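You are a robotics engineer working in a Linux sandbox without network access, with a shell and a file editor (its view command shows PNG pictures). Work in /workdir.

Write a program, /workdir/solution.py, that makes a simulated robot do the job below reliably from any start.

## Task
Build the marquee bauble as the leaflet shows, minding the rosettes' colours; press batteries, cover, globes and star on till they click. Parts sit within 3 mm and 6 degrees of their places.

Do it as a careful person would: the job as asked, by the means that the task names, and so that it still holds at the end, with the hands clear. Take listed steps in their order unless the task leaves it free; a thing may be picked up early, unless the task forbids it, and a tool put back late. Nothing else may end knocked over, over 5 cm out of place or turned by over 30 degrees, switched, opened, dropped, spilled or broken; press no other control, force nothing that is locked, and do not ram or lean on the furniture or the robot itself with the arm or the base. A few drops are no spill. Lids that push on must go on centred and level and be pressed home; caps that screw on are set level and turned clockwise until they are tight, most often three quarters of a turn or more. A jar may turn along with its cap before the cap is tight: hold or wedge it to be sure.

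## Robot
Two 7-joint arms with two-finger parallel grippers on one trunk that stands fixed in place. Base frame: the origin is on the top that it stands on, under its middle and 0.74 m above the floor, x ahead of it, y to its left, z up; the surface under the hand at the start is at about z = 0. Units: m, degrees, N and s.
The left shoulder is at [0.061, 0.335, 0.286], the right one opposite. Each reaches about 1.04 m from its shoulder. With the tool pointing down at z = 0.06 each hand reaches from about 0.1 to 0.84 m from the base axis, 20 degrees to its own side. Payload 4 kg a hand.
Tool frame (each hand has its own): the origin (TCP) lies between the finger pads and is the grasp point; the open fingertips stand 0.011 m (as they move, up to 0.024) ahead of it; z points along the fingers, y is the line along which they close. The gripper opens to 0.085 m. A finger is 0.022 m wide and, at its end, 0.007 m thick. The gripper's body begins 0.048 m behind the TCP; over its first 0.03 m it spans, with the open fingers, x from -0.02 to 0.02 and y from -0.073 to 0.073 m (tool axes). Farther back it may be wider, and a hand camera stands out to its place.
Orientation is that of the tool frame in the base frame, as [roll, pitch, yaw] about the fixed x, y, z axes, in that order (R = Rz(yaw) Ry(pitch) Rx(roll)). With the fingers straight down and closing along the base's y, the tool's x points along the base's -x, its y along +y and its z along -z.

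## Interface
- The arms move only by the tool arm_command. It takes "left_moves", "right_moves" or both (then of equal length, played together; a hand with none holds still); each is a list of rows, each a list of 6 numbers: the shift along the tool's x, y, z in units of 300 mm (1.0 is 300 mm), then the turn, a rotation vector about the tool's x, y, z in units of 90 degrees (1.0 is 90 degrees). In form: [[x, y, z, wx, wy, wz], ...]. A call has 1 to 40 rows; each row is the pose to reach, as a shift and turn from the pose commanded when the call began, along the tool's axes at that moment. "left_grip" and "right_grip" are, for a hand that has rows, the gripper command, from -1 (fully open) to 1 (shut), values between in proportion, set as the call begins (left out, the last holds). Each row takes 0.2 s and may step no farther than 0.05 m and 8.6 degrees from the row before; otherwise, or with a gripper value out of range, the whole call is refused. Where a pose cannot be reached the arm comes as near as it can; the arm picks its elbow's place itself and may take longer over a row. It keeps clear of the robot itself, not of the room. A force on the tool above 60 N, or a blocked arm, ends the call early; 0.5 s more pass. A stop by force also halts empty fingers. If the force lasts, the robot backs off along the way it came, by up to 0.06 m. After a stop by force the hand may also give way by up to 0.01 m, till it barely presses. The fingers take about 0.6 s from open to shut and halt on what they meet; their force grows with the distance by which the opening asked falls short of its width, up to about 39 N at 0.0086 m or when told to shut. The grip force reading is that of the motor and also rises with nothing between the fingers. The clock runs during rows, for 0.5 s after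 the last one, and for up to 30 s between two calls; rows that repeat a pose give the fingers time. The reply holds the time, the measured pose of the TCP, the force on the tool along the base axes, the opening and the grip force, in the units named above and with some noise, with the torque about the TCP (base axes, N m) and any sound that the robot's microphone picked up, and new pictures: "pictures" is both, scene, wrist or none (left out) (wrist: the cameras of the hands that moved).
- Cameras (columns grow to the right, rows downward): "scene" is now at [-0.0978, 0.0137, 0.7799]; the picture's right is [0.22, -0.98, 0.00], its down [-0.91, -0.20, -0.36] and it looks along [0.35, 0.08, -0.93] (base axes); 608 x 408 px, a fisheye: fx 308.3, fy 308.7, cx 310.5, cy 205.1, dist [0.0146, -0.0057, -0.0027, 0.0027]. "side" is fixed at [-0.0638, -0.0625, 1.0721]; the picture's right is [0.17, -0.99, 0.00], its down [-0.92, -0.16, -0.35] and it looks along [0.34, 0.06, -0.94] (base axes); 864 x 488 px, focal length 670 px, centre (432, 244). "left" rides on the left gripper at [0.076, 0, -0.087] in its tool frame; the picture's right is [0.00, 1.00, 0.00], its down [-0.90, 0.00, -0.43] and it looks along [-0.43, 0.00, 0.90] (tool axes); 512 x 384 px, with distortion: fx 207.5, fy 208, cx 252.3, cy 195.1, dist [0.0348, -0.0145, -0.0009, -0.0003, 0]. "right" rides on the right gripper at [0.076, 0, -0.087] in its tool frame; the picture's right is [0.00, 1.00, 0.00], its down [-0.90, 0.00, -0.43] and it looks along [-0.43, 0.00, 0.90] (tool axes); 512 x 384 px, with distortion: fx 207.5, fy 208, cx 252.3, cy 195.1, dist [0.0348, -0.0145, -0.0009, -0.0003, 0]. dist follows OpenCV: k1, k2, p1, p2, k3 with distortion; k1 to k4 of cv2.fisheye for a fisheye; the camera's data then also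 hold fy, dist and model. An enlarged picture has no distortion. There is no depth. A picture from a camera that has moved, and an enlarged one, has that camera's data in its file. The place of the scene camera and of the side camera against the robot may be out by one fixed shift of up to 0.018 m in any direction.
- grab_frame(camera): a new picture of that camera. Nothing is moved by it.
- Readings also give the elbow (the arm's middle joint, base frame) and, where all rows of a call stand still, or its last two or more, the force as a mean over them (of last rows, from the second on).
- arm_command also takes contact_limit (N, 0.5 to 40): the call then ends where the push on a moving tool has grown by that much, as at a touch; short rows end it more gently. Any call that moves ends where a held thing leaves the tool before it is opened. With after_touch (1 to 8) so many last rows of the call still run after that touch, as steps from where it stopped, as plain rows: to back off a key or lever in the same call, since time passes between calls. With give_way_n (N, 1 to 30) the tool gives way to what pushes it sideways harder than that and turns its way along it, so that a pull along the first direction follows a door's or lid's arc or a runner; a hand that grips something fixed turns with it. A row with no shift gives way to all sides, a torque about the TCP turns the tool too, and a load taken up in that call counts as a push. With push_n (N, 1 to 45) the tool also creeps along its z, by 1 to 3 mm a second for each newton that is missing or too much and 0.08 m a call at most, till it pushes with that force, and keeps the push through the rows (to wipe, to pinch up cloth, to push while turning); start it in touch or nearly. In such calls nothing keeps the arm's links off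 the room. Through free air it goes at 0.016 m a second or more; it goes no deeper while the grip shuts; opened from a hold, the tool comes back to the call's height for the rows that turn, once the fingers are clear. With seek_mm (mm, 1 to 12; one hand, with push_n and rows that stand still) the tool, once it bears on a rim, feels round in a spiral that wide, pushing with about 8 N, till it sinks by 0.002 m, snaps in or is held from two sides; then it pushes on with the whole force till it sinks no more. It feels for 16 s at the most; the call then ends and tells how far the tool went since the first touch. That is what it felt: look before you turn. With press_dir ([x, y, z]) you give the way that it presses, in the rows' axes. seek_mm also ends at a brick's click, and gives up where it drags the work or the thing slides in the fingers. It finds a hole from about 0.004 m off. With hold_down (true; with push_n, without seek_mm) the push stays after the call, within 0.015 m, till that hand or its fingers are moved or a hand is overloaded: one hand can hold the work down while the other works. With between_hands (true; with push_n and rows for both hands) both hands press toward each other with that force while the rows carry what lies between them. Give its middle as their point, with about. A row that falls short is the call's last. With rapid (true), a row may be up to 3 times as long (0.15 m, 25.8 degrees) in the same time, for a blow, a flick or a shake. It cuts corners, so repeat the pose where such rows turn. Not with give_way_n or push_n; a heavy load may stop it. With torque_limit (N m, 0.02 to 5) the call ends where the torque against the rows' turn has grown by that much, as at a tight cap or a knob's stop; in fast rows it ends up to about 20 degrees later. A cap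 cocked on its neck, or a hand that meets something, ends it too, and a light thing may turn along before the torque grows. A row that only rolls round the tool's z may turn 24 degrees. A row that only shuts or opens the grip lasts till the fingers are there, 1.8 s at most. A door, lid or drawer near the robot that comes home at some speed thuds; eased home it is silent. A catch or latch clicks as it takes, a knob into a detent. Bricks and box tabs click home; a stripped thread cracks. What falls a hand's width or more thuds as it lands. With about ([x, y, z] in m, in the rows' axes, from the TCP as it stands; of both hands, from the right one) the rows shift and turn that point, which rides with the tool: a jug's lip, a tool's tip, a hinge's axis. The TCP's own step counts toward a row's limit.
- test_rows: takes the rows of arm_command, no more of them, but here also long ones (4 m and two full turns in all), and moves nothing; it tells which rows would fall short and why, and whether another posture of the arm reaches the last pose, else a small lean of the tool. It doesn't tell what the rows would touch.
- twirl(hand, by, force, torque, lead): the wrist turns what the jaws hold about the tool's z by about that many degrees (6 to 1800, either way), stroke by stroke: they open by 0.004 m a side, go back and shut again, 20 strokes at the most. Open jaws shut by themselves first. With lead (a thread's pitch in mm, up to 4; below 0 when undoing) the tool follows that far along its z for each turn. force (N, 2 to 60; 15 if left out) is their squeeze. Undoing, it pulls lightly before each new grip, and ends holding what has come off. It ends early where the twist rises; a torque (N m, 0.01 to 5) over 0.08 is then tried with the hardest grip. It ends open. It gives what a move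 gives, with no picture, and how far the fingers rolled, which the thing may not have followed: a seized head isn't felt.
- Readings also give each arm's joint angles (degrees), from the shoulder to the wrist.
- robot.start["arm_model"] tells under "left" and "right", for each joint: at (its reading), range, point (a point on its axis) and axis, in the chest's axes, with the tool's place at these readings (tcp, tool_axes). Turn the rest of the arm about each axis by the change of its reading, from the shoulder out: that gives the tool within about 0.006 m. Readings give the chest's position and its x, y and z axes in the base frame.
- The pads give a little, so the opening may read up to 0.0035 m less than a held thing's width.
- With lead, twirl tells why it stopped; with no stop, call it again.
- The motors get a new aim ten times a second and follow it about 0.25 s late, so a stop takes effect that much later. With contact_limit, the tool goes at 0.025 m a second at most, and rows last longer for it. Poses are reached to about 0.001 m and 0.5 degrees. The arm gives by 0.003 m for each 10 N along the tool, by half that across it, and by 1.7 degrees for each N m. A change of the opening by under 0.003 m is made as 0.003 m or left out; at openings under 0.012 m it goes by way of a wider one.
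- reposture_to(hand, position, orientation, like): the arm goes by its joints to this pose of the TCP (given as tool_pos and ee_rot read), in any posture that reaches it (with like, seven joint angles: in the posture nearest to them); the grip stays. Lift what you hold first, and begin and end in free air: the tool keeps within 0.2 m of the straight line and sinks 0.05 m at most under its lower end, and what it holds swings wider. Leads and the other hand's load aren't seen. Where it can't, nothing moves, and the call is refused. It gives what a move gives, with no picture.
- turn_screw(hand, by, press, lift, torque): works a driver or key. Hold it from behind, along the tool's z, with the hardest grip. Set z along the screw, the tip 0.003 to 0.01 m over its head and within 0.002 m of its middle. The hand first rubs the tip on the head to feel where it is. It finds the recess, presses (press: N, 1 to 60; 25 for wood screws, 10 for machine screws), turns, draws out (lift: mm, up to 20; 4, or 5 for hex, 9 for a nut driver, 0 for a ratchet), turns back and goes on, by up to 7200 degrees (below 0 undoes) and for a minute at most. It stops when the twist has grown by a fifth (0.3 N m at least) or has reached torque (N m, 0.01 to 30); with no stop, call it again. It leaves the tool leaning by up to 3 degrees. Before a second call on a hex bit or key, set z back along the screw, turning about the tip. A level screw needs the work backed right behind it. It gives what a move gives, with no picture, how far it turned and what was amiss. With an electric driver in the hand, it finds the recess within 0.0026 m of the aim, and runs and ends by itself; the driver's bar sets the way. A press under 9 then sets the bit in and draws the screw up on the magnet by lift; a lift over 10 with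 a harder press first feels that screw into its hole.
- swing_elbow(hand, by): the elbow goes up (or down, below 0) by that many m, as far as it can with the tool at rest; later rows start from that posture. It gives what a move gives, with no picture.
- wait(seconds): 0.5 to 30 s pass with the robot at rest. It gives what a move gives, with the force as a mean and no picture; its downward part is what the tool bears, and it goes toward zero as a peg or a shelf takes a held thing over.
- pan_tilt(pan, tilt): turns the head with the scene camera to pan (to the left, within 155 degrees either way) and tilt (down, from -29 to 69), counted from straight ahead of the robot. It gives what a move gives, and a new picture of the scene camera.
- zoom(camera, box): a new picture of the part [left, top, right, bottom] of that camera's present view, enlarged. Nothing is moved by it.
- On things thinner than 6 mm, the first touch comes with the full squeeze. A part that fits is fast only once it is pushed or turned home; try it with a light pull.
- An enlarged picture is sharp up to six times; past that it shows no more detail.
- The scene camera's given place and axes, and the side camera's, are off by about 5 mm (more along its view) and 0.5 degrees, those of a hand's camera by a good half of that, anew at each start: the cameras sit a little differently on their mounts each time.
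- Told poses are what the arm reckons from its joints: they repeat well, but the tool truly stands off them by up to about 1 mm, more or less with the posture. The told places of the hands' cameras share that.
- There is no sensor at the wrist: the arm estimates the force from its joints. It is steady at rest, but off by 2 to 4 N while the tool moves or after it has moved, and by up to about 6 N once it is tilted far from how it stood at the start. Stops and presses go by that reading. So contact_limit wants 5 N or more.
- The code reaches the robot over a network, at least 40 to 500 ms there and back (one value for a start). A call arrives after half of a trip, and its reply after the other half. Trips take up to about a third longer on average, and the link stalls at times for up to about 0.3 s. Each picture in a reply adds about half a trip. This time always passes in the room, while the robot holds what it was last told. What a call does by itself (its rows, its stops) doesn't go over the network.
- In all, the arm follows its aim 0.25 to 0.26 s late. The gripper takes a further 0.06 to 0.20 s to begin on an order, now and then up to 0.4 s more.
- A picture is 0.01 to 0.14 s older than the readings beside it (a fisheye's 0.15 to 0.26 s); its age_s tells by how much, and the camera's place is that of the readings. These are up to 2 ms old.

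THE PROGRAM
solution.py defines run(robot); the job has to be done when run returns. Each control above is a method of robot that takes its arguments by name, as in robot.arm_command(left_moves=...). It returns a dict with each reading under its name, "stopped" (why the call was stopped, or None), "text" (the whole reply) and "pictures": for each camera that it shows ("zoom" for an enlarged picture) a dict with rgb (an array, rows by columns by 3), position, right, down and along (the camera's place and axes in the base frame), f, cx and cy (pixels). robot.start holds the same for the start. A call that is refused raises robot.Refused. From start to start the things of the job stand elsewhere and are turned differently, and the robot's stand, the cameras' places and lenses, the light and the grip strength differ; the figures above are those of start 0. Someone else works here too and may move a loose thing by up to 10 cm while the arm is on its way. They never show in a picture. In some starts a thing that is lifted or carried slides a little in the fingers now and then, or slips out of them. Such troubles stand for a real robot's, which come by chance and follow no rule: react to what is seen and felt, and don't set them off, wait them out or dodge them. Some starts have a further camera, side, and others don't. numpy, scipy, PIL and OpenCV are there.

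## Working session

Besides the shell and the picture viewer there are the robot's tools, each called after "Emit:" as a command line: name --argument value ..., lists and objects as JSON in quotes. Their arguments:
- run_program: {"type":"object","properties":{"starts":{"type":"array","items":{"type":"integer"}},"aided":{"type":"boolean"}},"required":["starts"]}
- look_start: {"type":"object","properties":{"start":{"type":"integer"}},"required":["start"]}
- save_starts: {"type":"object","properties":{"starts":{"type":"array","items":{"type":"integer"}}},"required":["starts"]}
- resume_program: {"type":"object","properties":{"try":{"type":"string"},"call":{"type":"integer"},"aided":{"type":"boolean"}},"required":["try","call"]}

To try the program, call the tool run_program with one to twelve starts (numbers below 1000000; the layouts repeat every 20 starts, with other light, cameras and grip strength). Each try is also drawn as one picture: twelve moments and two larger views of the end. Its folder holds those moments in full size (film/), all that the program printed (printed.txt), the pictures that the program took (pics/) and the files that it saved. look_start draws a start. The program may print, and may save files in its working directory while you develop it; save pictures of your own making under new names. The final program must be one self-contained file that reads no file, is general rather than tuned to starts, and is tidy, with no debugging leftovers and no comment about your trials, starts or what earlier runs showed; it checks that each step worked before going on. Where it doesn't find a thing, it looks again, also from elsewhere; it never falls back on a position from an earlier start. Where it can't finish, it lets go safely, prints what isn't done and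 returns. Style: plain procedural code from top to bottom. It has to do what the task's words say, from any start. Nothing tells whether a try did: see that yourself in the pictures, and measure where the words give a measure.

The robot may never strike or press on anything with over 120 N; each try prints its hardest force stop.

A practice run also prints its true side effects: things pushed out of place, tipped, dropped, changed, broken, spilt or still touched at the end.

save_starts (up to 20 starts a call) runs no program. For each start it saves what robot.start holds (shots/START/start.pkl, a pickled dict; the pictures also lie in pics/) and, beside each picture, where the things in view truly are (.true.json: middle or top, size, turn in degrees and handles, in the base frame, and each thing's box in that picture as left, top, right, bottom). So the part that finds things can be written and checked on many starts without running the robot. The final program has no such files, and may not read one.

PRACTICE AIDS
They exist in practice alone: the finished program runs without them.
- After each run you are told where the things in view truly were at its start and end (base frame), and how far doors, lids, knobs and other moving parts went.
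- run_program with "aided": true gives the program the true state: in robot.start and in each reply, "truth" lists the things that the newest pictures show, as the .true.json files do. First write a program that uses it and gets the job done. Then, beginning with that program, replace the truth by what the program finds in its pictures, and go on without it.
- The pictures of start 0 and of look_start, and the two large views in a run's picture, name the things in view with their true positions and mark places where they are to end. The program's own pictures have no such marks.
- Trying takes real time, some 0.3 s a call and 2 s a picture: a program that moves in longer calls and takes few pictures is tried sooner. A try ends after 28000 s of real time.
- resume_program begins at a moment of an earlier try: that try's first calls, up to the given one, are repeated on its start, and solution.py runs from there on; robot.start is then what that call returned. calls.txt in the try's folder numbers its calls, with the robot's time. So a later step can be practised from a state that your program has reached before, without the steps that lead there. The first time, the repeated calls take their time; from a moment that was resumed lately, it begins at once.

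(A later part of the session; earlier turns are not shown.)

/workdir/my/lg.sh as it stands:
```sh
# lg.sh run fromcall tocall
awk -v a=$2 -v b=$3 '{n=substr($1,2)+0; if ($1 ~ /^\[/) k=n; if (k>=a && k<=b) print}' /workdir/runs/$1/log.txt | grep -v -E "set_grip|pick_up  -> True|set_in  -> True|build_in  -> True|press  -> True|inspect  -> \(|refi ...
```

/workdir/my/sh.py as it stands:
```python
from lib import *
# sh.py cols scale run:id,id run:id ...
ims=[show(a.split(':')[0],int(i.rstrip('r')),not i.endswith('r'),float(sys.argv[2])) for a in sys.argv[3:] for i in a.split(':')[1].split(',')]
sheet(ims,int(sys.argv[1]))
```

```bash
cd /workdir; f(){ echo "== $1"; sh my/lg.sh $1 $2 $3 175 | head -${4:-16}; }; f 017_start29 560 612 30; cd my; python3 sh.py 4 0.9 017_start23:123,156 017_start34:84 017_start22:657 017_start29:$(sh lg.sh 017_start29 585 616 | grep -o "pic[0-9][0-9]*" | sed 's/pic//' | sort -un | tail -4 | paste -sd,)
```

```text
== 017_start29
[561] feel -> 0.263 r err[-0.3 0.1] at [291.8 -152.8 43.1]y165.1l[0.1 -0.1] F[2.2 0.4 2.2] o42.7 q7 103 
[564] set_in [0. -60. 47.]y0.0l[0. 0.]
[567] sight_seat -> True [353.5 -19.9 0.]y-0.8l[-0. 0.] q1.00 pic[567] 
[570] sight_held -> pic570 q0.93 n1 in [-0.1 0.5 17.1] now [352. -79.6 68.9]y-0.6l[-0. -0.1] 
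[573] feel -> 6.78 r err[-0.1 -0.2] at [352.3 -80.5 64.9]y164.4l[0.1 0.1] F[-0.6 0.1 3.8] o24.7 q7 105 
[577] refit -> ([352.5 -80.6 48.3]y-0.0l[-0. -0.],0.959) (pic577) 
[577] lies_in -> True goal [352.6 -79.9 47.]y-0.8l[-0. 0.] 
[577] press right [352.5 -80.1 61.3]
[582] feel -> 9.14 r err[0.7 -0.2] at [353.2 -80.3 84.4]y164.3l[-0.3 0.1] F[1.1 0.1 1.3] o0.0 q7 105 
[583] ~ {'push_n': 12} [353.9 -79.7 84.1] F [-0.2 0.1 12.3] None 
[584] ~ {'push_n': 20} [354.9 -78.7 82.9] F [0.5 -1.4 19.7] heard: snap 
[586] build_in globe [-52. -30. 47.]y0.0l[0. 0.]
[586] pick_up globe [237.4 -270.6 13.5]y-38.8l[63.8 -51.6] False
[587] plan_grasp -> (right,[241.7 -276.2 31.1]y-37.0l[13. -17.4],0.041,27) 
[591] refit -> ([238.5 -265.1 17.9]y0.0l[0. -0.],0.854) (pic591) 
[592] plan_grasp -> (right,[241.4 -265.1 34.7]y0.0l[10. -0.],0.041,27) 
[595] refit -> ([238.9 -265.7 18.7]y0.0l[0. -0.],0.8) (pic591,pic595) 
[596] plan_grasp -> (right,[241.8 -265.7 35.4]y0.0l[10. -0.],0.041,27) 
[600] feel -> 0.234 r err[-0.8 0.1] at [241. -265.6 35.8]y-0.1l[9.8 -0.1] F[0.2 0.8 2.8] o41.5 q7 -3 
[603] set_in [-52. -30. 47.]y0.0l[0. 0.]
[606] sight_seat -> True [353.8 -21.1 0.]y-0.8l[-0. 0.] q1.00 pic[606] 
[609] sight_held -> pic609 q0.96 n1 in [-0.2 0.5 16.9] now [301.1 -51.8 69.4]y29.1l[0. 0.1] 
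[612] feel -> 5.19 r err[-0.2 -0.] at [303.7 -48.4 62.8]y29.1l[8.6 4.9] F[-1.2 0.7 4.6] o25.2 q7 -17 
```

View /workdir/my/t1.png

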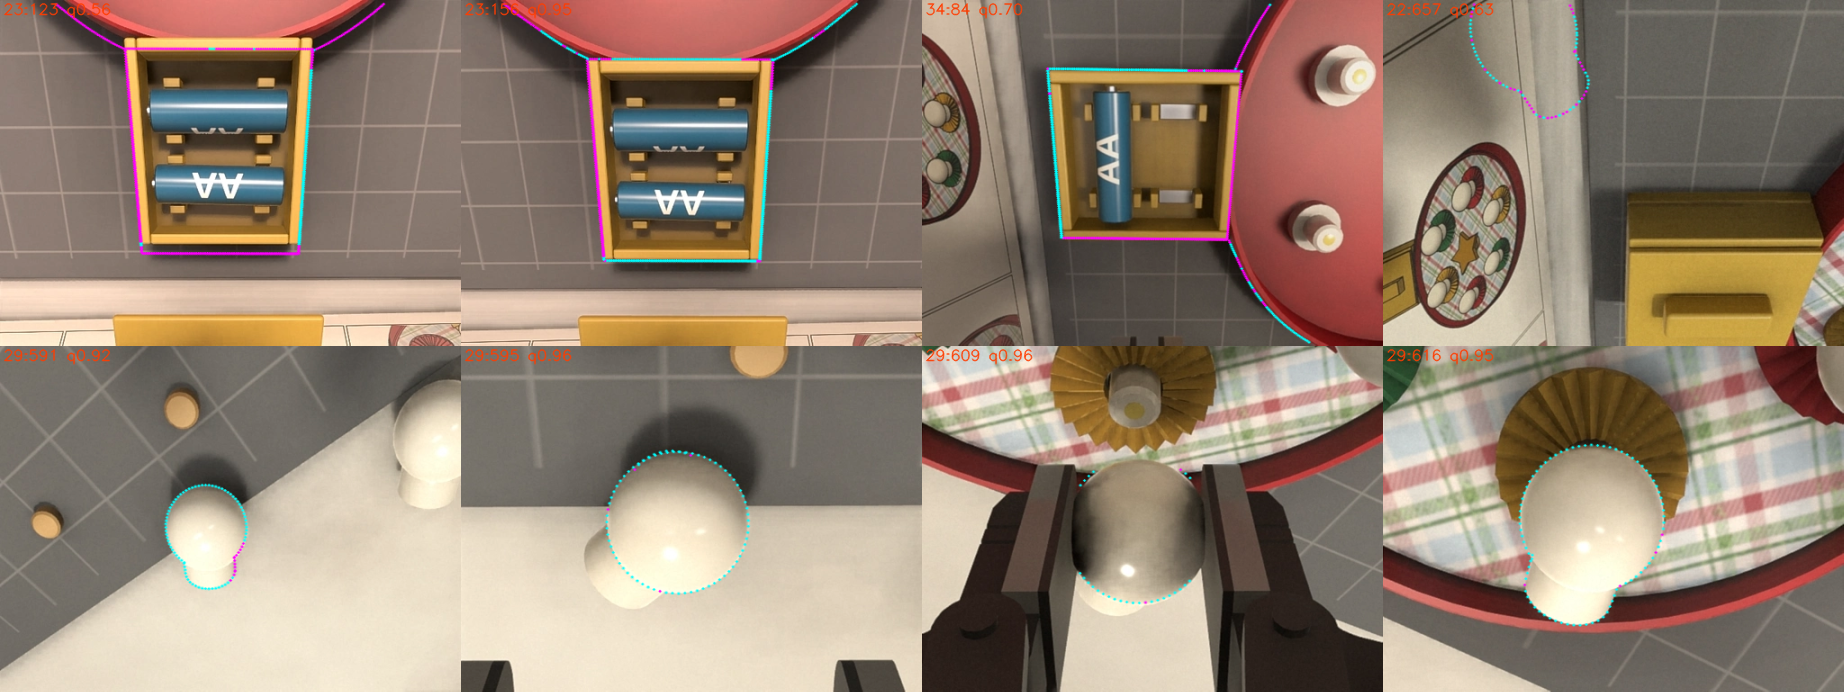

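```bash
cd /workdir; wc -l my/src/*.py; cat my/src/a_head.py my/src/c_motion.py
```

```text
   49 my/src/a_head.py
   80 my/src/b_geom.py
  194 my/src/c_motion.py
   48 my/src/d_camera.py
  129 my/src/e_parts.py
  132 my/src/f_vision.py
  107 my/src/g_search.py
  138 my/src/h_plan.py
  194 my/src/i_look.py
  384 my/src/j_work.py
 1455 total
"""Builds the marquee bauble: batteries, cover, insert, rosettes, globes and star, in the leaflet's order."""
import contextlib
import functools
import heapq
import itertools
import re

import cv2
import numpy as np
from scipy.ndimage import map_coordinates, maximum_filter
from scipy.optimize import least_squares
from scipy.spatial.transform import Rotation

MM = 0.001
UP = np.array([0.0, 0.0, 1.0])
HANDS = ("left", "right")

# The robot.
SHOULDER = {"left": np.array([0.061, 0.335, 0.286]), "right": np.array([0.061, -0.335, 0.286])}
SIDE = {"left": 1, "right": -1}
WRIST_BEHIND_TCP = 0.31
WRIST_REACH = (0.25, 0.705)
CROSSING = 0.28         # how far a hand may go over to the other side
ARM_RADIUS = 0.075
CAMERA_IN_TOOL = np.array([0.076, 0.0, -0.0865])
CAMERA_AXES_IN_TOOL = np.array([[0.0, -0.903, -0.43], [1.0, 0.0, 0.0], [0.0, -0.43, 0.903]])
FULL_OPENING = 0.085
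PARKED_JOINTS = [-45.0, 10.0, -25.0, 104.0, 4.0, 72.0, 110.0]

# The way of working.
CARRY_HEIGHT = 0.125    # of the TCP, on the way from one place to another
STAND_OFF = 0.07        # how far short of a thing the hand takes its last look
STANDING_LEAN = 62      # the most that the tool leans to stand a globe on its neck
ROOMY = 15.0            # a gap in millimetres that is as good as any
SURE_SCORE = 0.35       # sightings over this count as obstacles
GOOD_FIT = 0.7          # the share of an outline that a close look has to bear out

# What the program knows at the moment; filled in as it goes.
aim = {}        # hand -> commanded pose of the TCP
latest = {}     # the newest readings
lens = {}       # camera -> correction of its told place and axes
plains = {}     # camera -> its newest plain picture
site = {}       # poses of the mat, the leaflet and the tray, and the free spots on the mat
bumps = []      # places where the fingertips met something unseen
shunned = []    # hands and poses that the arm did not get to
loose = {}      # name -> scores and poses of such things as were seen lying about
placed = []     # name and pose in the tray's frame of what has been built in
held = {}       # the thing in hand: name, hand, width, its pose in the tool frame, the tool's pose at the pick
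clicks = []     # the times at which something was heard to snap home


# ---------------------------------------------------------------- moving

def heed(reply):
    """Keeps a reply's readings, notes a click in it, and hands it on."""
    latest.update(reply)
    if re.search(r"heard:.*(snap|click)", reply["text"]):
        clicks.append(latest["time_s"])
    return reply


def measured(hand):
    axes = Rotation.from_euler("xyz", latest[hand + "_ee_rot"], degrees=True).as_matrix()
    return frame(latest[hand + "_tool_pos"], axes)


def opening(hand):
    return latest[hand + "_opening"]


def twist(hand, pose):
    """About what the last joint reads at this pose."""
    bearing = heading(wrist_of(pose) - SHOULDER[hand])
    return wrap(SIDE[hand] * (bearing - yaw_and_lean(pose)[0]) - 20)


def within_reach(hand, pose):
    distance = np.linalg.norm(wrist_of(pose) - SHOULDER[hand])
    return WRIST_REACH[0] <= distance <= WRIST_REACH[1] and SIDE[hand] * pose[1, 3] > -CROSSING


def stretch(start, goal, step, sweep, extra_turn=0.0):
    """Poses from start to goal, at most step apart and turning by at most sweep."""
    yaw, lean = yaw_and_lean(start)
    goal_yaw, goal_lean = yaw_and_lean(goal)
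    yaw_change = wrap(goal_yaw - yaw) + extra_turn
    shift = goal[:3, 3] - start[:3, 3]
    angle = abs(yaw_change) + np.linalg.norm(goal_lean - lean)
    count = int(max(1, np.ceil(np.linalg.norm(shift) / step), np.ceil(angle / sweep)))
    return [frame(start[:3, 3] + part * shift, tool_axes(yaw + part * yaw_change, lean + part * (goal_lean - lean)))
            for part in np.arange(1, count + 1) / count]


def route(hand, goal):
    """A way through free air that keeps the wrist off the shoulder and its last joint off the stops."""
    start = aim[hand]
    now = latest[hand + "_joint angles"][6]
    bearings = [heading(wrist_of(pose) - SHOULDER[hand]) for pose in (start, goal)]
    yaw_change = wrap(yaw_and_lean(goal)[0] - yaw_and_lean(start)[0])
    then = now + wrap(twist(hand, start) - now) + SIDE[hand] * (wrap(bearings[1] - bearings[0]) - yaw_change)
    poses = stretch(start, goal, 0.05, 15.0, SIDE[hand] * (then - wrap(then)))
    for pose in poses[:-1]:
        gap = wrist_of(pose) - SHOULDER[hand]
        least = np.sqrt(max(WRIST_REACH[0] ** 2 - gap[2] ** 2, 0.0))
        pose[:2, 3] += unit(gap[:2]) * max(0.0, least - np.linalg.norm(gap[:2]))
    return [pose for pair in zip([start] + poses, poses) for pose in stretch(*pair, 0.08, 20.0)]


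def as_rows(start, poses):
    rows, before = [], np.zeros(3)
    for pose in poses:
        step = np.linalg.inv(start) @ pose
        vector = turn_vector(step[:3, :3])
        other = vector - 360 * vector / max(np.linalg.norm(vector), 1e-9)
        before = other if np.linalg.norm(other - before) < np.linalg.norm(vector - before) - 90 else vector
        rows.append([float(value) for value in np.concatenate([step[:3, 3] / 0.3, before / 90])])
    return rows


def can_follow(robot, hand, poses):
    """Whether the arm gets through these poses, and can still turn a little either way at the last."""
    poses = poses[::-1][::1 + len(poses) // 38][::-1] + [poses[-1] @ spun(angle) for angle in (8, -8)]
    return "fall short" not in robot.test_rows(**{hand + "_moves": as_rows(aim[hand], poses)})["text"]


def play(robot, hand, poses, width=None, **options):
    """One arm_command through these poses; keeps track of the commanded pose."""
    start, goal = aim[hand], poses[-1]
    if width is not None:
        options[hand + "_grip"] = float(np.clip(1 - 2 * width / FULL_OPENING, -1, 1))
    reply = heed(robot.arm_command(**{hand + "_moves": as_rows(start, poses)}, **options))
    now = measured(hand)
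    way = goal[:3, 3] - start[:3, 3]
    if reply["stopped"] and "row's line" in reply["stopped"] and np.linalg.norm(way) > MM:
        aim[hand] = frame(start[:3, 3] + unit(way) * ((now - start)[:3, 3] @ unit(way)), goal[:3, :3])
    elif reply["stopped"]:
        aim[hand] = now
    else:
        aim[hand] = goal
    return reply


def off_by(hand, pose):
    """How far the tool stands from a pose, in metres and degrees."""
    gap = np.linalg.inv(pose) @ measured(hand)
    return np.linalg.norm(gap[:3, 3]), np.linalg.norm(turn_vector(gap[:3, :3]))


def follow(robot, hand, poses, width=None, **options):
    """Plays a way of any length and comes to rest; False if the tool did not get there."""
    poses = poses + poses[-1:]
    while poses:
        turned = np.cumsum([np.linalg.norm(turn_vector(a[:3, :3].T @ b[:3, :3]))
                            for a, b in zip([aim[hand]] + poses, poses)])
        count = min(40, np.searchsorted(turned, 170.0))
        if play(robot, hand, poses[:count], width, **options)["stopped"]:
            return False
        poses = poses[count:]
    distance, angle = off_by(hand, aim[hand])
    if distance > 3 * MM or angle > 2:
        aim[hand] = measured(hand)
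        return False
    return True


def move(robot, hand, goal, width=None, step=0.03):
    """Goes straight to a pose nearby."""
    return any(follow(robot, hand, stretch(aim[hand], goal, step, 8.0), width) for _ in range(2))


def corrected(hand, goal):
    """The pose to command for a goal nearby, allowing for how far the arm stands off its present aim."""
    return aim[hand] @ np.linalg.inv(measured(hand)) @ goal


def home_in(robot, hand, goal, way):
    """Comes up to a pose along this way, in two steps that take out the arm's error."""
    return all(move(robot, hand, corrected(hand, shifted(goal, -part * way))) for part in (0.006, 0.0))


def feel(robot, hand, goal, force=7.0):
    """Goes slowly to a pose nearby and stops at a touch; gives how far short of it the tool stands, in millimetres."""
    way, goal_to_command = unit((goal - measured(hand))[:3, 3]), corrected(hand, goal)
    play(robot, hand, stretch(aim[hand], goal_to_command, 4 * MM, 8.0) + [goal_to_command], contact_limit=force)
    return (goal - measured(hand))[:3, 3] @ way / MM


def back_off(robot, hand, shift):
    """Draws the tool away from where it stands."""
    move(robot, hand, shifted(measured(hand), shift))


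def raised(pose):
    return shifted(pose, UP * max(0.0, CARRY_HEIGHT - pose[2, 3]))


def rise(robot, hand):
    if aim[hand][2, 3] < CARRY_HEIGHT - 0.03:
        move(robot, hand, raised(aim[hand]), step=0.04)


def swing(robot, hand, goal, width=None):
    """Goes to a raised pose through free air, and keeps back from the leaflet on the way."""
    rise(robot, hand)
    if np.linalg.norm((goal - aim[hand])[:3]) > 0.3:
        for pose in (aim[hand], goal):
            if pose[0, 3] > 0.53:
                follow(robot, hand, route(hand, shifted(pose, [0.5 - pose[0, 3], 0, 0.02])), rapid=True)
    return any(follow(robot, hand, route(hand, goal), width, rapid=True) for _ in range(2))


def turned_over(hand):
    """Whether the wrist has got into a posture that leaves its joints little room."""
    joints = latest[hand + "_joint angles"]
    return joints[5] < 0 or abs(joints[4]) > 135


def park(robot, hand, afresh=False):
    """Takes the hand out of the way, and if need be the arm back to its usual posture."""
    goal = frame([0.33, SIDE[hand] * 0.50, 0.30], tool_axes(-SIDE[hand] * 90))
    there = off_by(hand, goal)[0] < 0.02 or swing(robot, hand, goal)
    if afresh or not there or turned_over(hand):
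        angles = Rotation.from_matrix(goal[:3, :3]).as_euler("xyz", degrees=True)
        with contextlib.suppress(robot.Refused):
            heed(robot.reposture_to(hand=hand, position=goal[:3, 3].tolist(), orientation=angles.tolist(),
                                    like=PARKED_JOINTS))
        aim[hand] = measured(hand)


def travel(robot, hand, goal, width=None):
    """Goes to a raised pose; where the arm falls short of it, once more from its usual posture."""
    if swing(robot, hand, goal, width):
        return True
    park(robot, hand, afresh=True)
    return swing(robot, hand, goal, width)


def set_grip(robot, hand, width):
    play(robot, hand, [aim[hand]], width)


def make_room(robot, hand):
    park(robot, HANDS[1 - HANDS.index(hand)])
```

```bash
cd /workdir; cat my/src/i_look.py my/src/j_work.py
```

```text
# ---------------------------------------------------------------- looking around

def note(name, score, pose):
    """Remembers where a thing lies, in place of what was known about that spot."""
    apart = 1.3 * size_of(name)
    others = [entry for entry in loose.get(name, []) if np.linalg.norm((entry[1] - pose)[:2, 3]) > apart]
    loose[name] = sorted(others + [(score, pose)], key=lambda entry: -entry[0])


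def lying_at(name, point):
    """The point at the height that such a thing has when it lies there: on the mat, the table or in the tray."""
    ground = 0 if within(hull_of(apply(site["mat"], MAT)[:, :2]), point[None, :2])[0] else -6
    if np.linalg.norm(point[:2] - site["tray"][:2, 3]) < 0.095:
        ground = 21 if "insert" in dict(placed) else 3
    return np.append(point[:2], (RESTS[name][0] + ground) * MM)


def plausible(name, pose):
    return abs(pose[2, 3] - lying_at(name, pose[:3, 3])[2]) < 0.026


def note_all(name, views, reach, most):
    """Notes such things around the middles of these pictures, at the height that they have where they lie."""
    found = [(score, picture, pose) for picture, middle in views for score, quality, pose
             in sightings(picture, name, middle + UP * (RESTS[name][0] - 3) * MM, reach, most) if quality > 0.35]
    for score, picture, pose in sorted(found, key=lambda entry: entry[0]):
        pixel, height = project(picture, eye(picture), pose[:3, 3]), lying_at(name, pose[:3, 3])[2]
        note(name, score, frame(on_plane(picture, eye(picture), pixel, height), pose[:3, :3]))


def scene_pictures(robot):
    """Three overlapping views of the table with the arms out of the way, each with its middle."""
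    for hand in HANDS:
        park(robot, hand)
    middles = [np.array([0.35, y, 0.0]) for y in (0.0, 0.36, -0.36)]
    corners = [(x, y, 0.01) for x in (-0.29, 0.29) for y in (-0.22, 0.22)]
    return [(zoom_on(robot, "scene", middle + corners, 0.02), middle) for middle in middles]


def free_spots(picture):
    """Places on the mat where there is nothing but mat."""
    cell = 2.0
    xs, ys = np.arange(-115, 175, cell), np.arange(-260, 260, cell)
    points = apply(site["mat"], np.stack(np.meshgrid(xs, ys, [6.0], indexing="ij"), axis=-1)[:, :, 0] * MM)
    pixels = project(picture, eye(picture), points).astype(np.float32)
    rgb = cv2.medianBlur(cv2.remap(picture["rgb"], pixels[..., 0], pixels[..., 1], cv2.INTER_LINEAR), 3) + 12.0
    ratio = np.log(rgb / np.median(rgb, axis=(0, 1)))
    bare = (np.ptp(ratio, axis=2) < 0.2) & (np.abs(ratio.mean(axis=2) + 0.1) < 0.4)
    room = cv2.distanceTransform(np.pad(bare, 1).astype(np.uint8), cv2.DIST_L2, 5)[1:-1, 1:-1] * cell
    room += np.linspace(0, 0.01, room.size).reshape(room.shape)
    return list(points[(room == maximum_filter(room, 13)) & (room > 24)])


def leaflet_pose(picture):
    """The mat's pose, shifted sideways to where the lines between the leaflet's panels show."""
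    heights, ys = np.meshgrid(np.arange(15, 65), np.arange(-290, 291), indexing="ij")
    points = apply(site["mat"], np.stack([LEAFLET_AHEAD + LEAFLET_SLOPE * heights, ys, heights], axis=-1) * MM)
    light = sample(tinted(picture, TINTS["light"][0]), project(picture, eye(picture), points))
    darker = np.minimum(np.roll(light, 4, axis=1), np.roll(light, -4, axis=1)) - light
    lines = np.percentile(maximum_filter(darker, (1, 5)), 30, axis=0)
    shift = max(range(-70, 71), key=lambda y: np.interp(np.add(LEAFLET_LINES, y), ys[0], lines).sum())
    return site["mat"] @ frame([0, shift * MM, 0])


def survey(robot, names):
    """Notes anew where the scene camera sees these things."""
    views = scene_pictures(robot)
    site["spots"], site["leaflet"] = free_spots(views[0][0]), leaflet_pose(views[0][0])
    for name in names:
        loose[name] = []
        note_all(name, views, 0.3, 10 if name == "globe" else 3)


def sweep(robot, names):
    """Looks the table over for these things with the hands' cameras."""
    for x, y in itertools.product((0.44, 0.22), (0.5, 0.3, 0.1, -0.1, -0.3, -0.5)):
        middle = np.array([x, y, 0.0])
        options = [(np.hypot(*lean) / 3, hand, looking_at(middle, 0.28, yaw, lean), FULL_OPENING)
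                   for hand in HANDS for yaw in range(0, 360, 45) for lean in ((0, 0), (20, 0))]
        best = choose(robot, options)
        if best and travel(robot, best[1], best[2], FULL_OPENING):
            picture = zoom_on(robot, best[1], middle, 0.16)
            for name in names:
                note_all(name, [(picture, middle)], 0.14, 4)


def stands(pose):
    """Whether a globe's ball is too high up for the globe to be lying on its side."""
    return pose[2, 3] > lying_at("globe", pose[:3, 3])[2] + 3.5 * MM


def refit_globe(pictures, pose):
    """A globe stands on its neck or lies on its side: its height tells which, and its outline where the neck points."""
    best = fit(pictures, SHAPES["globe"], pose, SLACK["globe"])
    if best[1] < 0.93 or not lies_flat("globe", best[0]):
        starts = [resting("globe", best[0][:3, 3], yaw) for yaw in range(0, 360, 30)]
        best = max((fit(pictures, SHAPES["globe"], start, SLACK["globe"], spans=(4, 2, 0.8)) for start in starts),
                   key=lambda one: one[1])
    upright = fit(pictures, SHAPES["globe"], frame(best[0][:3, 3]), (9, 9, 6, 0.01, 0.01, 0.01), spans=(2.5, 1.5, 0.8))
    return upright if stands(upright[0]) and upright[1] > best[1] - 0.15 else best


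def refit(pictures, name, pose):
    """The best fit of the thing near the pose, from other tilts too if it fits badly."""
    if name == "globe":
        return refit_globe(pictures, pose)
    best = fit(pictures, SHAPES[name], pose, SLACK[name])
    for angle in range(0, 360, 60):
        if best[1] < 0.78:
            start = frame(best[0][:3, 3], leaning(15 * level(angle)) @ pose[:3, :3])
            other = fit(pictures, SHAPES[name], start, SLACK[name], spans=(5, 3, 1.5, 0.8))
            best = other if other[1] > best[1] + 0.02 else best
    return best


def inspect(robot, hand, name, guess, reach):
    """A close look for the thing within reach of the guess: its pose and the picture, or None.
    Others of its kind that show up are noted."""
    picture = zoom_on(robot, hand, guess[:3, 3], size_of(name) + reach)
    found = sightings(picture, name, lying_at(name, guess[:3, 3]), reach, 3)
    fits = [refit([picture], name, pose) for _, quality, pose in found if quality > 0.35]
    good = [pose for pose, quality in fits if quality > GOOD_FIT and plausible(name, pose)]
    good.sort(key=lambda pose: np.linalg.norm((pose - guess)[:2, 3]))
    for pose in good[::-1]:
        note(name, 1.0, pose)
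    if not good:
        return None
    loose[name] = [entry for entry in loose[name] if entry[1] is not good[0]]
    return good[0], picture


def tray_points():
    return np.concatenate([apply(site["tray"], corners) for _, corners in SHAPES["tray"]])


def spot_tray(picture, middle, reach):
    """Finds the tray in a wide picture; False if it is not there."""
    for _, quality, pose in sightings(picture, "tray", middle, reach, 3):
        if quality > 0.3 and np.linalg.norm((pose - site.get("mat", pose))[:3, 3]) < 0.2:
            site["tray"] = pose
            return True
    return False


def find_tray(robot):
    """Finds the tray with the scene camera."""
    return any(spot_tray(picture, middle, 0.3) for picture, middle in scene_pictures(robot))


def look_at_tray(robot, hand, yaw, lean=(0.0, 0.0)):
    """A picture of the whole tray from above, or None."""
    make_room(robot, hand)
    if not travel(robot, hand, looking_at(apply(site["tray"], [0.02, 0, 0.025]), 0.22, yaw, lean)):
        return None
    return zoom_on(robot, hand, tray_points(), 0.01)


def sight_posts(robot, hand):
    """Finds the tray exactly by its rim, box and posts; gives the picture, or None."""
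    picture = look_at_tray(robot, hand, -SIDE[hand] * 110)
    if picture is None or not spot_tray(picture, site["tray"][:3, 3], 0.12):
        return None
    tray, quality = fit([picture], SHAPES["posts"], site["tray"], SLACK["tray"], spans=(5, 3, 1.5, 0.8, 0.8))
    if quality > 0.5:
        site["tray"] = tray
    return picture


def calibrate(robot, hand):
    """Finds how this hand's camera sits, from four views of the posts."""
    lens[hand] = np.zeros(6)
    pictures = [sight_posts(robot, hand), look_at_tray(robot, hand, -SIDE[hand] * 180),
                look_at_tray(robot, hand, -SIDE[hand] * 90, 20 * level(SIDE[hand] * 80)[:2]),
                look_at_tray(robot, hand, -SIDE[hand] * 20)]
    if None in pictures:
        return False
    site["tray"], quality = fit(pictures, SHAPES["posts"], site["tray"], SLACK["tray"] + LENS_SLACK,
                                spans=(7, 5, 3, 1.5, 0.8, 0.8))
    return quality > 0.55


def get_bearings(robot):
    """Finds the tray and calibrates the cameras on it."""
    turn_head(robot, 0, 62)
    if not find_tray(robot):
        return False
    seen = site["mat"] = site["tray"]
    if not all(calibrate(robot, hand) or calibrate(robot, hand) for hand in HANDS):
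        return False
    lens["scene"] = np.append((site["tray"] - seen)[:2, 3] / MM, np.zeros(4))
    site["mat"] = site["tray"]
    return True


# ---------------------------------------------------------------- taking things

def first_view(robot, hand, ready, width):
    """A pose beside the one from which the hand closes in, for a look from another side."""
    around = obstacles()
    for shift in ((-0.05, 0, -0.03), (0, 0.05, -0.03), (0, -0.05, -0.03), (0.04, 0, -0.04)):
        pose = raised(ready @ frame(shift))
        if within_reach(hand, pose) and clearance(pose, width, around) > 5 and can_follow(robot, hand, route(hand, pose)):
            return pose
    return raised(ready)


def close_in(robot, name, pose, known):
    """Brings a hand in line with the thing, looking as it goes. Gives the grasp and the thing's pose, or None."""
    earlier, checked = [], False
    for _ in range(9):
        plan = plan_grasp(robot, name, pose) or plan_grasp(robot, name, shifted(pose, UP * 2 * MM))
        if plan is None:
            return None
        hand, grasp, spread, _ = plan
        ready = grasp @ frame([0, 0, -STAND_OFF])
        distance, angle = off_by(hand, ready)
        if checked and distance < 0.02 and angle < 17:
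            return plan, pose
        there = distance < 0.09 and angle < 30
        there = there or travel(robot, hand, raised(ready) if known else first_view(robot, hand, ready, spread), spread)
        if not there or (known and not move(robot, hand, ready, spread)):
            shunned.append((hand, grasp))
            continue
        if known and name == "cover" and pose[2, 3] > 0.03:     # on its box, against which it does not show
            return plan, pose
        if known:
            picture = zoom_on(robot, hand, pose[:3, 3], size_of(name) + 0.012)
            seen, _ = refit(earlier + [picture], name, pose)
            if agreement(picture, SHAPES[name], seen) > GOOD_FIT and plausible(name, seen):
                earlier, pose, checked = [picture], seen, True
                continue
        found = inspect(robot, hand, name, pose, 0.04) or inspect(robot, hand, name, pose, 0.13)
        if found is None:
            return None
        pose, earlier, known, checked = found[0], [found[1]], True, False
    return None


def holding():
    hand, squeeze = held["hand"], GRIPS[held["name"]][2]
    return latest[hand + "_grasp_force"] > 4 and -min(squeeze - 0.5, 4.5) < opening(hand) / MM - held["width"] < 3


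def note_bump(hand):
    """Remembers that something lies under one of the fingertips."""
    for corners in finger_blocks(opening(hand))[::3]:
        tip = apply(measured(hand), corners)
        tip[:, 2] = tip[:, 2].min()
        bumps.append(tip)


def pick_up(robot, name, pose, known):
    """Takes the thing that lies at or near this pose and lifts it; False if that did not work."""
    bumps.clear()
    shunned.clear()
    for _ in range(3):
        found = close_in(robot, name, pose, known)
        if found is None:
            return False
        (hand, grasp, spread, width), pose = found
        along, known = grasp[:3, 2], True
        move(robot, hand, shifted(grasp, -0.032 * along), spread)
        home_in(robot, hand, shifted(grasp, -0.02 * along), along)
        if feel(robot, hand, grasp) > 2.5:
            note_bump(hand)
        else:
            tool = measured(hand)
            set_grip(robot, hand, (width - GRIPS[name][2]) * MM)
            centred = shifted(np.linalg.inv(tool) @ pose, [0, -(np.linalg.inv(tool) @ grasp)[1, 3], 0])
            held.update(name=name, hand=hand, width=width, pose=centred, origin=tool)
            if holding():
                move(robot, hand, shifted(aim[hand], UP * 0.02), step=0.01)
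                rise(robot, hand)
            if holding():
                bumps.clear()
                return True
            held.clear()
            set_grip(robot, hand, spread)
        back_off(robot, hand, (grasp - measured(hand))[:3, 3] - STAND_OFF * along)
    return False


def fetch(robot, name):
    """Picks up a thing of this kind, wherever it lies; False if none can be found and taken."""
    for hand in filter(turned_over, HANDS):
        park(robot, hand)
    for search in (None, survey, sweep, survey):
        if search:
            search(robot, [name])
        for _ in range(6):
            if loose.get(name):
                score, pose = loose[name].pop(0)
                if pick_up(robot, name, pose, score > 1):
                    return True
    return False


# ---------------------------------------------------------------- putting things down

def let_go(robot, room):
    """Opens the fingers by this many millimetres and gives the pose of what they held."""
    pose = measured(held["hand"]) @ held["pose"]
    set_grip(robot, held["hand"], (held["width"] + room) * MM)
    held.clear()
    return pose


def lose(robot):
    """Notes that the thing has slipped out, somewhere under the hand."""
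    name = held["name"]
    pose = let_go(robot, 14.0)
    note(name, 0.99, resting(name, lying_at(name, pose[:3, 3]), heading(pose[:3, 0])))


def put_down(robot, tool):
    """Sets the thing in hand down with the tool at this pose, and notes it as the next one to take."""
    name, hand = held["name"], held["hand"]
    if holding() and travel(robot, hand, raised(tool)) and holding() and move(robot, hand, shifted(tool, UP * 0.014)):
        feel(robot, hand, shifted(tool, -UP * 0.0005))
    if holding():
        note(name, 2.0, let_go(robot, 16.0))
        move(robot, hand, aim[hand] @ frame([0, 0, -0.03]), step=0.015)
    else:
        lose(robot)


def stand_up(robot):
    """Stands the globe in hand on its neck on a free spot. Where the grip doesn't allow that, it lays the globe
    there so that the hand can come at its crown."""
    hand, inside, options = held["hand"], held["pose"], []
    standing = np.linalg.norm(lean_of(-inside[:3, 2])) < STANDING_LEAN + 3 and inside[0, 2] > 0
    for spot, yaw in itertools.product(site["spots"], range(0, 360, 15)):
        cost = 30 * np.linalg.norm(spot - site["tray"][:3, 3])
        if standing:
            tool = hardest = frame(spot + UP * 0.0195, turn(UP * yaw)) @ np.linalg.inv(inside)
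        else:
            tool = frame(spot + UP * 0.0135 - tool_axes(yaw) @ inside[:3, 3], tool_axes(yaw))
            crown = heading((tool @ inside)[:3, 2])
            hardest = frame(spot + UP * 0.0135, tool_axes(crown, 26 * level(crown)[:2])) @ frame([0, 0, -0.017])
            cost += effort(hand, tool)
        if within_reach(hand, tool):
            options.append((cost, hand, hardest, (held["width"] + 16) * MM, tool))
    best = choose(robot, options, least=8.0) or choose(robot, options)
    put_down(robot, best[4] if best else held["origin"])


# ---------------------------------------------------------------- building things in

def marks_of(name, seat):
    """What shows where the seat is: shapes in the tray's frame, each with a point to look at and a margin."""
    box = (SHAPES["tray"], (BOX_AHEAD, 0), 0.07)
    if name == "star":
        return [box, ([("wood", cylinder(8.75, 21, 39))], (0, 0), 0.03)]
    if name in ("battery", "cover"):
        return [box]
    return [] if name == "insert" else [([("gold", disc(2.2, 34, seat[:2, 3] / MM))], seat[:2, 3] / MM, 0.025)]


def sight_seat(robot, seat):
    """Brings the tray's pose up to date by a close look at the seat, past the thing in hand; False if it isn't there."""
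    name, hand = held["name"], held["hand"]
    for shape, place, margin in marks_of(name, seat):
        point, tool = apply(site["tray"], np.append(place, 33) * MM), tool_for(site["tray"] @ seat)
        aside = level(yaw_and_lean(tool)[0]) * (0.065 if name == "cover" else 0.045)
        if not travel(robot, hand, raised(shifted(tool, point - (site["tray"] @ seat)[:3, 3] - aside))):
            return False
        picture = zoom_on(robot, hand, point, margin)
        picture["blinds"] += [apply(measured(hand) @ held["pose"], corners) for _, corners in SHAPES[name]]
        slack, best = (4, 4, 0.01, 0.01, 0.01, 3 if shape is SHAPES["tray"] else 0.01), (None, 0.0)
        for x, y in itertools.product((0, -5, 5), repeat=2):
            if best[1] < 0.75:
                start = shifted(site["tray"], np.array([x, y, 0]) * MM)
                best = max(best, fit([picture], shape, start, slack, spans=(3.5, 2.5, 1.5, 0.8)), key=lambda one: one[1])
        if best[1] < 0.55:
            return False
        site["tray"] = best[0]
    return True


def sight_held(robot):
    """Measures how the thing sits in the fingers; gives the picture, or None if it doesn't show."""
    name, hand = held["name"], held["hand"]
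    tool = measured(hand)
    pose = tool @ held["pose"]
    picture = zoom_on(robot, hand, pose[:3, 3], size_of(name) + 0.012)
    shape, give = (SHAPES[name][:1] + [(None, SHAPES[name][1][1])], 0.01) if name == "globe" else (SHAPES[name], 1)
    best = fit([picture], shape, pose, (1, 0.5, 1.5, 0.5 * give, give, 2 * give), tool[:3, :3])
    for down, tip in itertools.product((0, 4, 8), (0, -12, 12, -30, 30)):
        if best[1] < GOOD_FIT:
            start = nudged(pose, np.array([0, 0, down, 0, tip * give, 0]), tool[:3, :3])
            slack = (4, 0.5, 4, give, 10 * give, 6 * give)
            other = fit([picture], shape, start, slack, tool[:3, :3], spans=(6, 4, 2.5, 1.5, 0.8))
            best = other if other[1] > best[1] + 0.04 else best
    if best[1] < 0.5:
        return None
    held["pose"] = np.linalg.inv(tool) @ best[0]
    return picture


def read_direction(picture):
    """Turns the frame of the thing in hand, so that it tells where a battery's nub is or how the insert's plaid runs."""
    tool, inside = measured(held["hand"]), held["pose"]
    if held["name"] == "battery":
        inside = inside @ spun(0 if inside[0, 0] > 0 else 180)
        blue = tinted(picture, TINTS["blue"][0])
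        nub, body = (np.median(sample(blue, project(picture, eye(picture), apply(tool @ inside, points))))
                     for points in (block((24.5, 25.2), (-1, 0, 1), -1, 1), cylinder(5, 23.9, 24.2)[:, [2, 0, 1]]))
        held["pose"] = inside @ spun(0 if nub < 0.55 * body else 180)
    else:
        xs, ys = np.meshgrid(np.arange(14, 42, 0.5), np.arange(-30, 30, 0.5), indexing="ij")
        ahead = spun(heading(inside[0, :3]))
        points = apply(tool @ inside @ ahead, np.stack([xs, ys, 0 * xs], axis=-1) * MM)
        rise_x, rise_y = np.gradient(sample(tinted(picture, TINTS["light"][0]), project(picture, eye(picture), points)))
        stripes = heading(ahead[:3, 0]) + np.angle(((rise_x + 1j * rise_y) ** 4).sum(), deg=True) / 4
        held["pose"] = inside @ spun(min((0, 60, 120), key=lambda angle: abs(wrap(stripes - angle - 45, 90))))


def tool_for(goal):
    """The tool's pose that has the thing in hand at the goal."""
    inside = rolled_upright(held["pose"], -UP) if held["name"] == "battery" else held["pose"]
    return goal @ np.linalg.inv(inside)


def choose_seat(robot, seat):
    """Of the ways round in which the thing in hand fits the seat, the best for the hand; or None."""
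    name, hand = held["name"], held["hand"]
    if name in ("battery", "insert"):
        picture = sight_held(robot)
        if picture is None:
            return None
        read_direction(picture)
    seats = [seat @ spun(yaw) for yaw in range(0, 360, SEATS[name][3])]
    options = [(0, hand, tool_for(site["tray"] @ one), (held["width"] + 6) * MM, one) for one in seats]
    best = choose(robot, options, least=-100)
    return best and best[4]


def lower_into(robot, seat, offset):
    """Lowers the thing in hand into the seat: True once it rests there, False if it is in the way, None if unseen."""
    name, hand, before = held["name"], held["hand"], len(clicks)
    _, lead, top, _ = SEATS[name]
    if not sight_seat(robot, seat) and not (holding() and find_tray(robot) and sight_seat(robot, seat)):
        return None
    goal = shifted(site["tray"] @ seat, offset)
    # The cover's edge shows only where the box, which has the same colour, is not behind it.
    above = shifted(tool_for(goal), UP * (lead + 16) * MM) @ frame([0.025 if name == "cover" else 0, 0, 0])
    if not (travel(robot, hand, raised(above)) and holding()):
        return None
    move(robot, hand, above, step=0.02)
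    if not holding() or sight_held(robot) is None:
        return None
    home_in(robot, hand, shifted(tool_for(goal), UP * (lead + 4) * MM), -UP)
    feel(robot, hand, shifted(tool_for(goal), -UP * (1 if top is None else 6) * MM), 6.0)
    for coaxing in ({"push_n": 8}, {"push_n": 8, "seek_mm": 2}, None):
        if len(clicks) > before or (measured(hand) - tool_for(goal))[2, 3] < (0.4 * lead + 1) * MM:
            return True
        if coaxing and name in ("globe", "star") and holding():
            play(robot, hand, [aim[hand]] * 5, **coaxing)
    back_off(robot, hand, UP * 0.03)
    return False


def press(robot, hand, top):
    """Presses on a point with both fingertips, harder and harder unless they slide off; True once it has clicked."""
    before = len(clicks)
    touching = frame(top + UP * fingertip(0), tool_axes(yaw_and_lean(aim[hand])[0]))
    move(robot, hand, shifted(touching, UP * 0.018))
    set_grip(robot, hand, 5 * MM)
    home_in(robot, hand, shifted(touching, UP * 0.006), -UP)
    met = feel(robot, hand, shifted(touching, -UP * 0.01), 6.0) > 3
    for force in (12, 20, 28, 36, 45, 45):
        if met and len(clicks) == before and np.linalg.norm((measured(hand) - touching)[:2, 3]) < 5 * MM:
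            play(robot, hand, [aim[hand]] * 6, push_n=force)
    back_off(robot, hand, UP * 0.04)
    return len(clicks) > before


def seen_in(robot, hand, name, seat):
    """The thing's pose, if a look shows it lying in its seat; else None."""
    goal = site["tray"] @ seat
    move(robot, hand, raised(shifted(aim[hand], -0.03 * aim[hand][:3, 0])), 0.06)
    pose, quality = refit([zoom_on(robot, hand, goal[:3, 3], size_of(name) + 0.012)], name, goal)
    aside, above = np.linalg.norm((pose - goal)[:2, 3]) / MM, abs((pose - goal)[2, 3]) / MM
    return pose if quality > 0.55 and above < 4 and aside < 8 and tilt_of(pose) < 8 else None


def drive_home(robot, hand, name, seat, pose):
    """Sees that the thing which was let go over its seat lies in it, and presses it if it is one that clicks."""
    top = SEATS[name][2]
    if name in ("battery", "cover") and press(robot, hand, pose[:3, 3] + UP * top * MM):
        return True
    for _ in range(0 if name == "cover" else 2):
        pose = seen_in(robot, hand, name, seat)
        if pose is None:
            return False
        if top is None or press(robot, hand, pose[:3, 3] + UP * top * MM):
            return True
    return False


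def set_in(robot, seat):
    """Puts the thing in hand into its seat; True if it is heard or seen to be home."""
    name, hand, before = held["name"], held["hand"], len(clicks)
    seat, resting_there = choose_seat(robot, seat) if holding() else None, None
    for offset in [np.zeros(3)] + [0.9 * MM * level(angle) for angle in range(0, 360, 90)]:
        resting_there = None if seat is None else lower_into(robot, seat, offset)
        if resting_there is not False or not holding():
            break
    if resting_there is None or (holding() and not resting_there):
        put_down(robot, held["origin"])
        return False
    pose = let_go(robot, 5.0)
    back_off(robot, hand, -0.022 * aim[hand][:3, 2])
    home = (len(clicks) > before and SEATS[name][2] is not None) or drive_home(robot, hand, name, seat, pose)
    if home:
        placed.append((name, seat))
    else:
        note(name, 2.0 if name == "cover" else 0.99, pose)
    return home


def build_in(robot, name, seat):
    """Fetches a thing of this kind and puts it into the seat; False if that can't be done."""
    for _ in range(12 if name == "globe" else 6):
        if name == "insert":    # once in hand, it hides the posts
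            hand = "right" if loose[name] and loose[name][0][1][1, 3] < site["tray"][1, 3] else "left"
            if sight_posts(robot, hand) is None and find_tray(robot):
                sight_posts(robot, hand)
        if not fetch(robot, name):
            return False
        if lies_flat(name, held["origin"] @ held["pose"]):
            stand_up(robot)
        elif set_in(robot, seat):
            return True
    return False


def leaflet_stages():
    """The leaflet's steps in their order: in each, the parts with their seats in the tray's frame."""
    rosettes = ("gold rosette", "green rosette", "red rosette") * 2
    stages = [[("battery", (BOX_AHEAD + slot, 0), -90) for slot in (12.7, -12.7)], [("cover", (BOX_AHEAD, 0), 0)],
              [("insert", (0, 0), 0)], [(name, post, 0) for name, post in zip(rosettes, POSTS)],
              [("globe", post, 0) for post in POSTS], [("star", (0, 0), 0)]]
    return [[(name, frame(np.append(place, SEATS[name][0]) * MM) @ spun(yaw)) for name, place, yaw in stage]
            for stage in stages]


def build(robot, stages):
    """Works through the stages, taking off the list what is done, till all is done or a step fails."""
    while stages:
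        survey(robot, dict.fromkeys(name for stage in stages for name, _ in stage))
        while stages[0]:
            if not build_in(robot, *stages[0][0]):
                return
            stages[0].pop(0)
        stages.pop(0)


def run(robot):
    latest.update(robot.start)
    plains.update(robot.start["pictures"])
    for hand in HANDS:
        aim[hand] = measured(hand)
    stages = leaflet_stages()
    try:
        if get_bearings(robot):
            build(robot, stages)
    except robot.Refused as refusal:
        print(f"The robot refused a move: {refusal}")
    with contextlib.suppress(robot.Refused):
        if held:
            put_down(robot, held["origin"])
        for hand in HANDS:
            park(robot, hand)
    left = [name for stage in stages for name, _ in stage]
    print("Not done: " + ", ".join(left) if left else "The bauble is built.")
```

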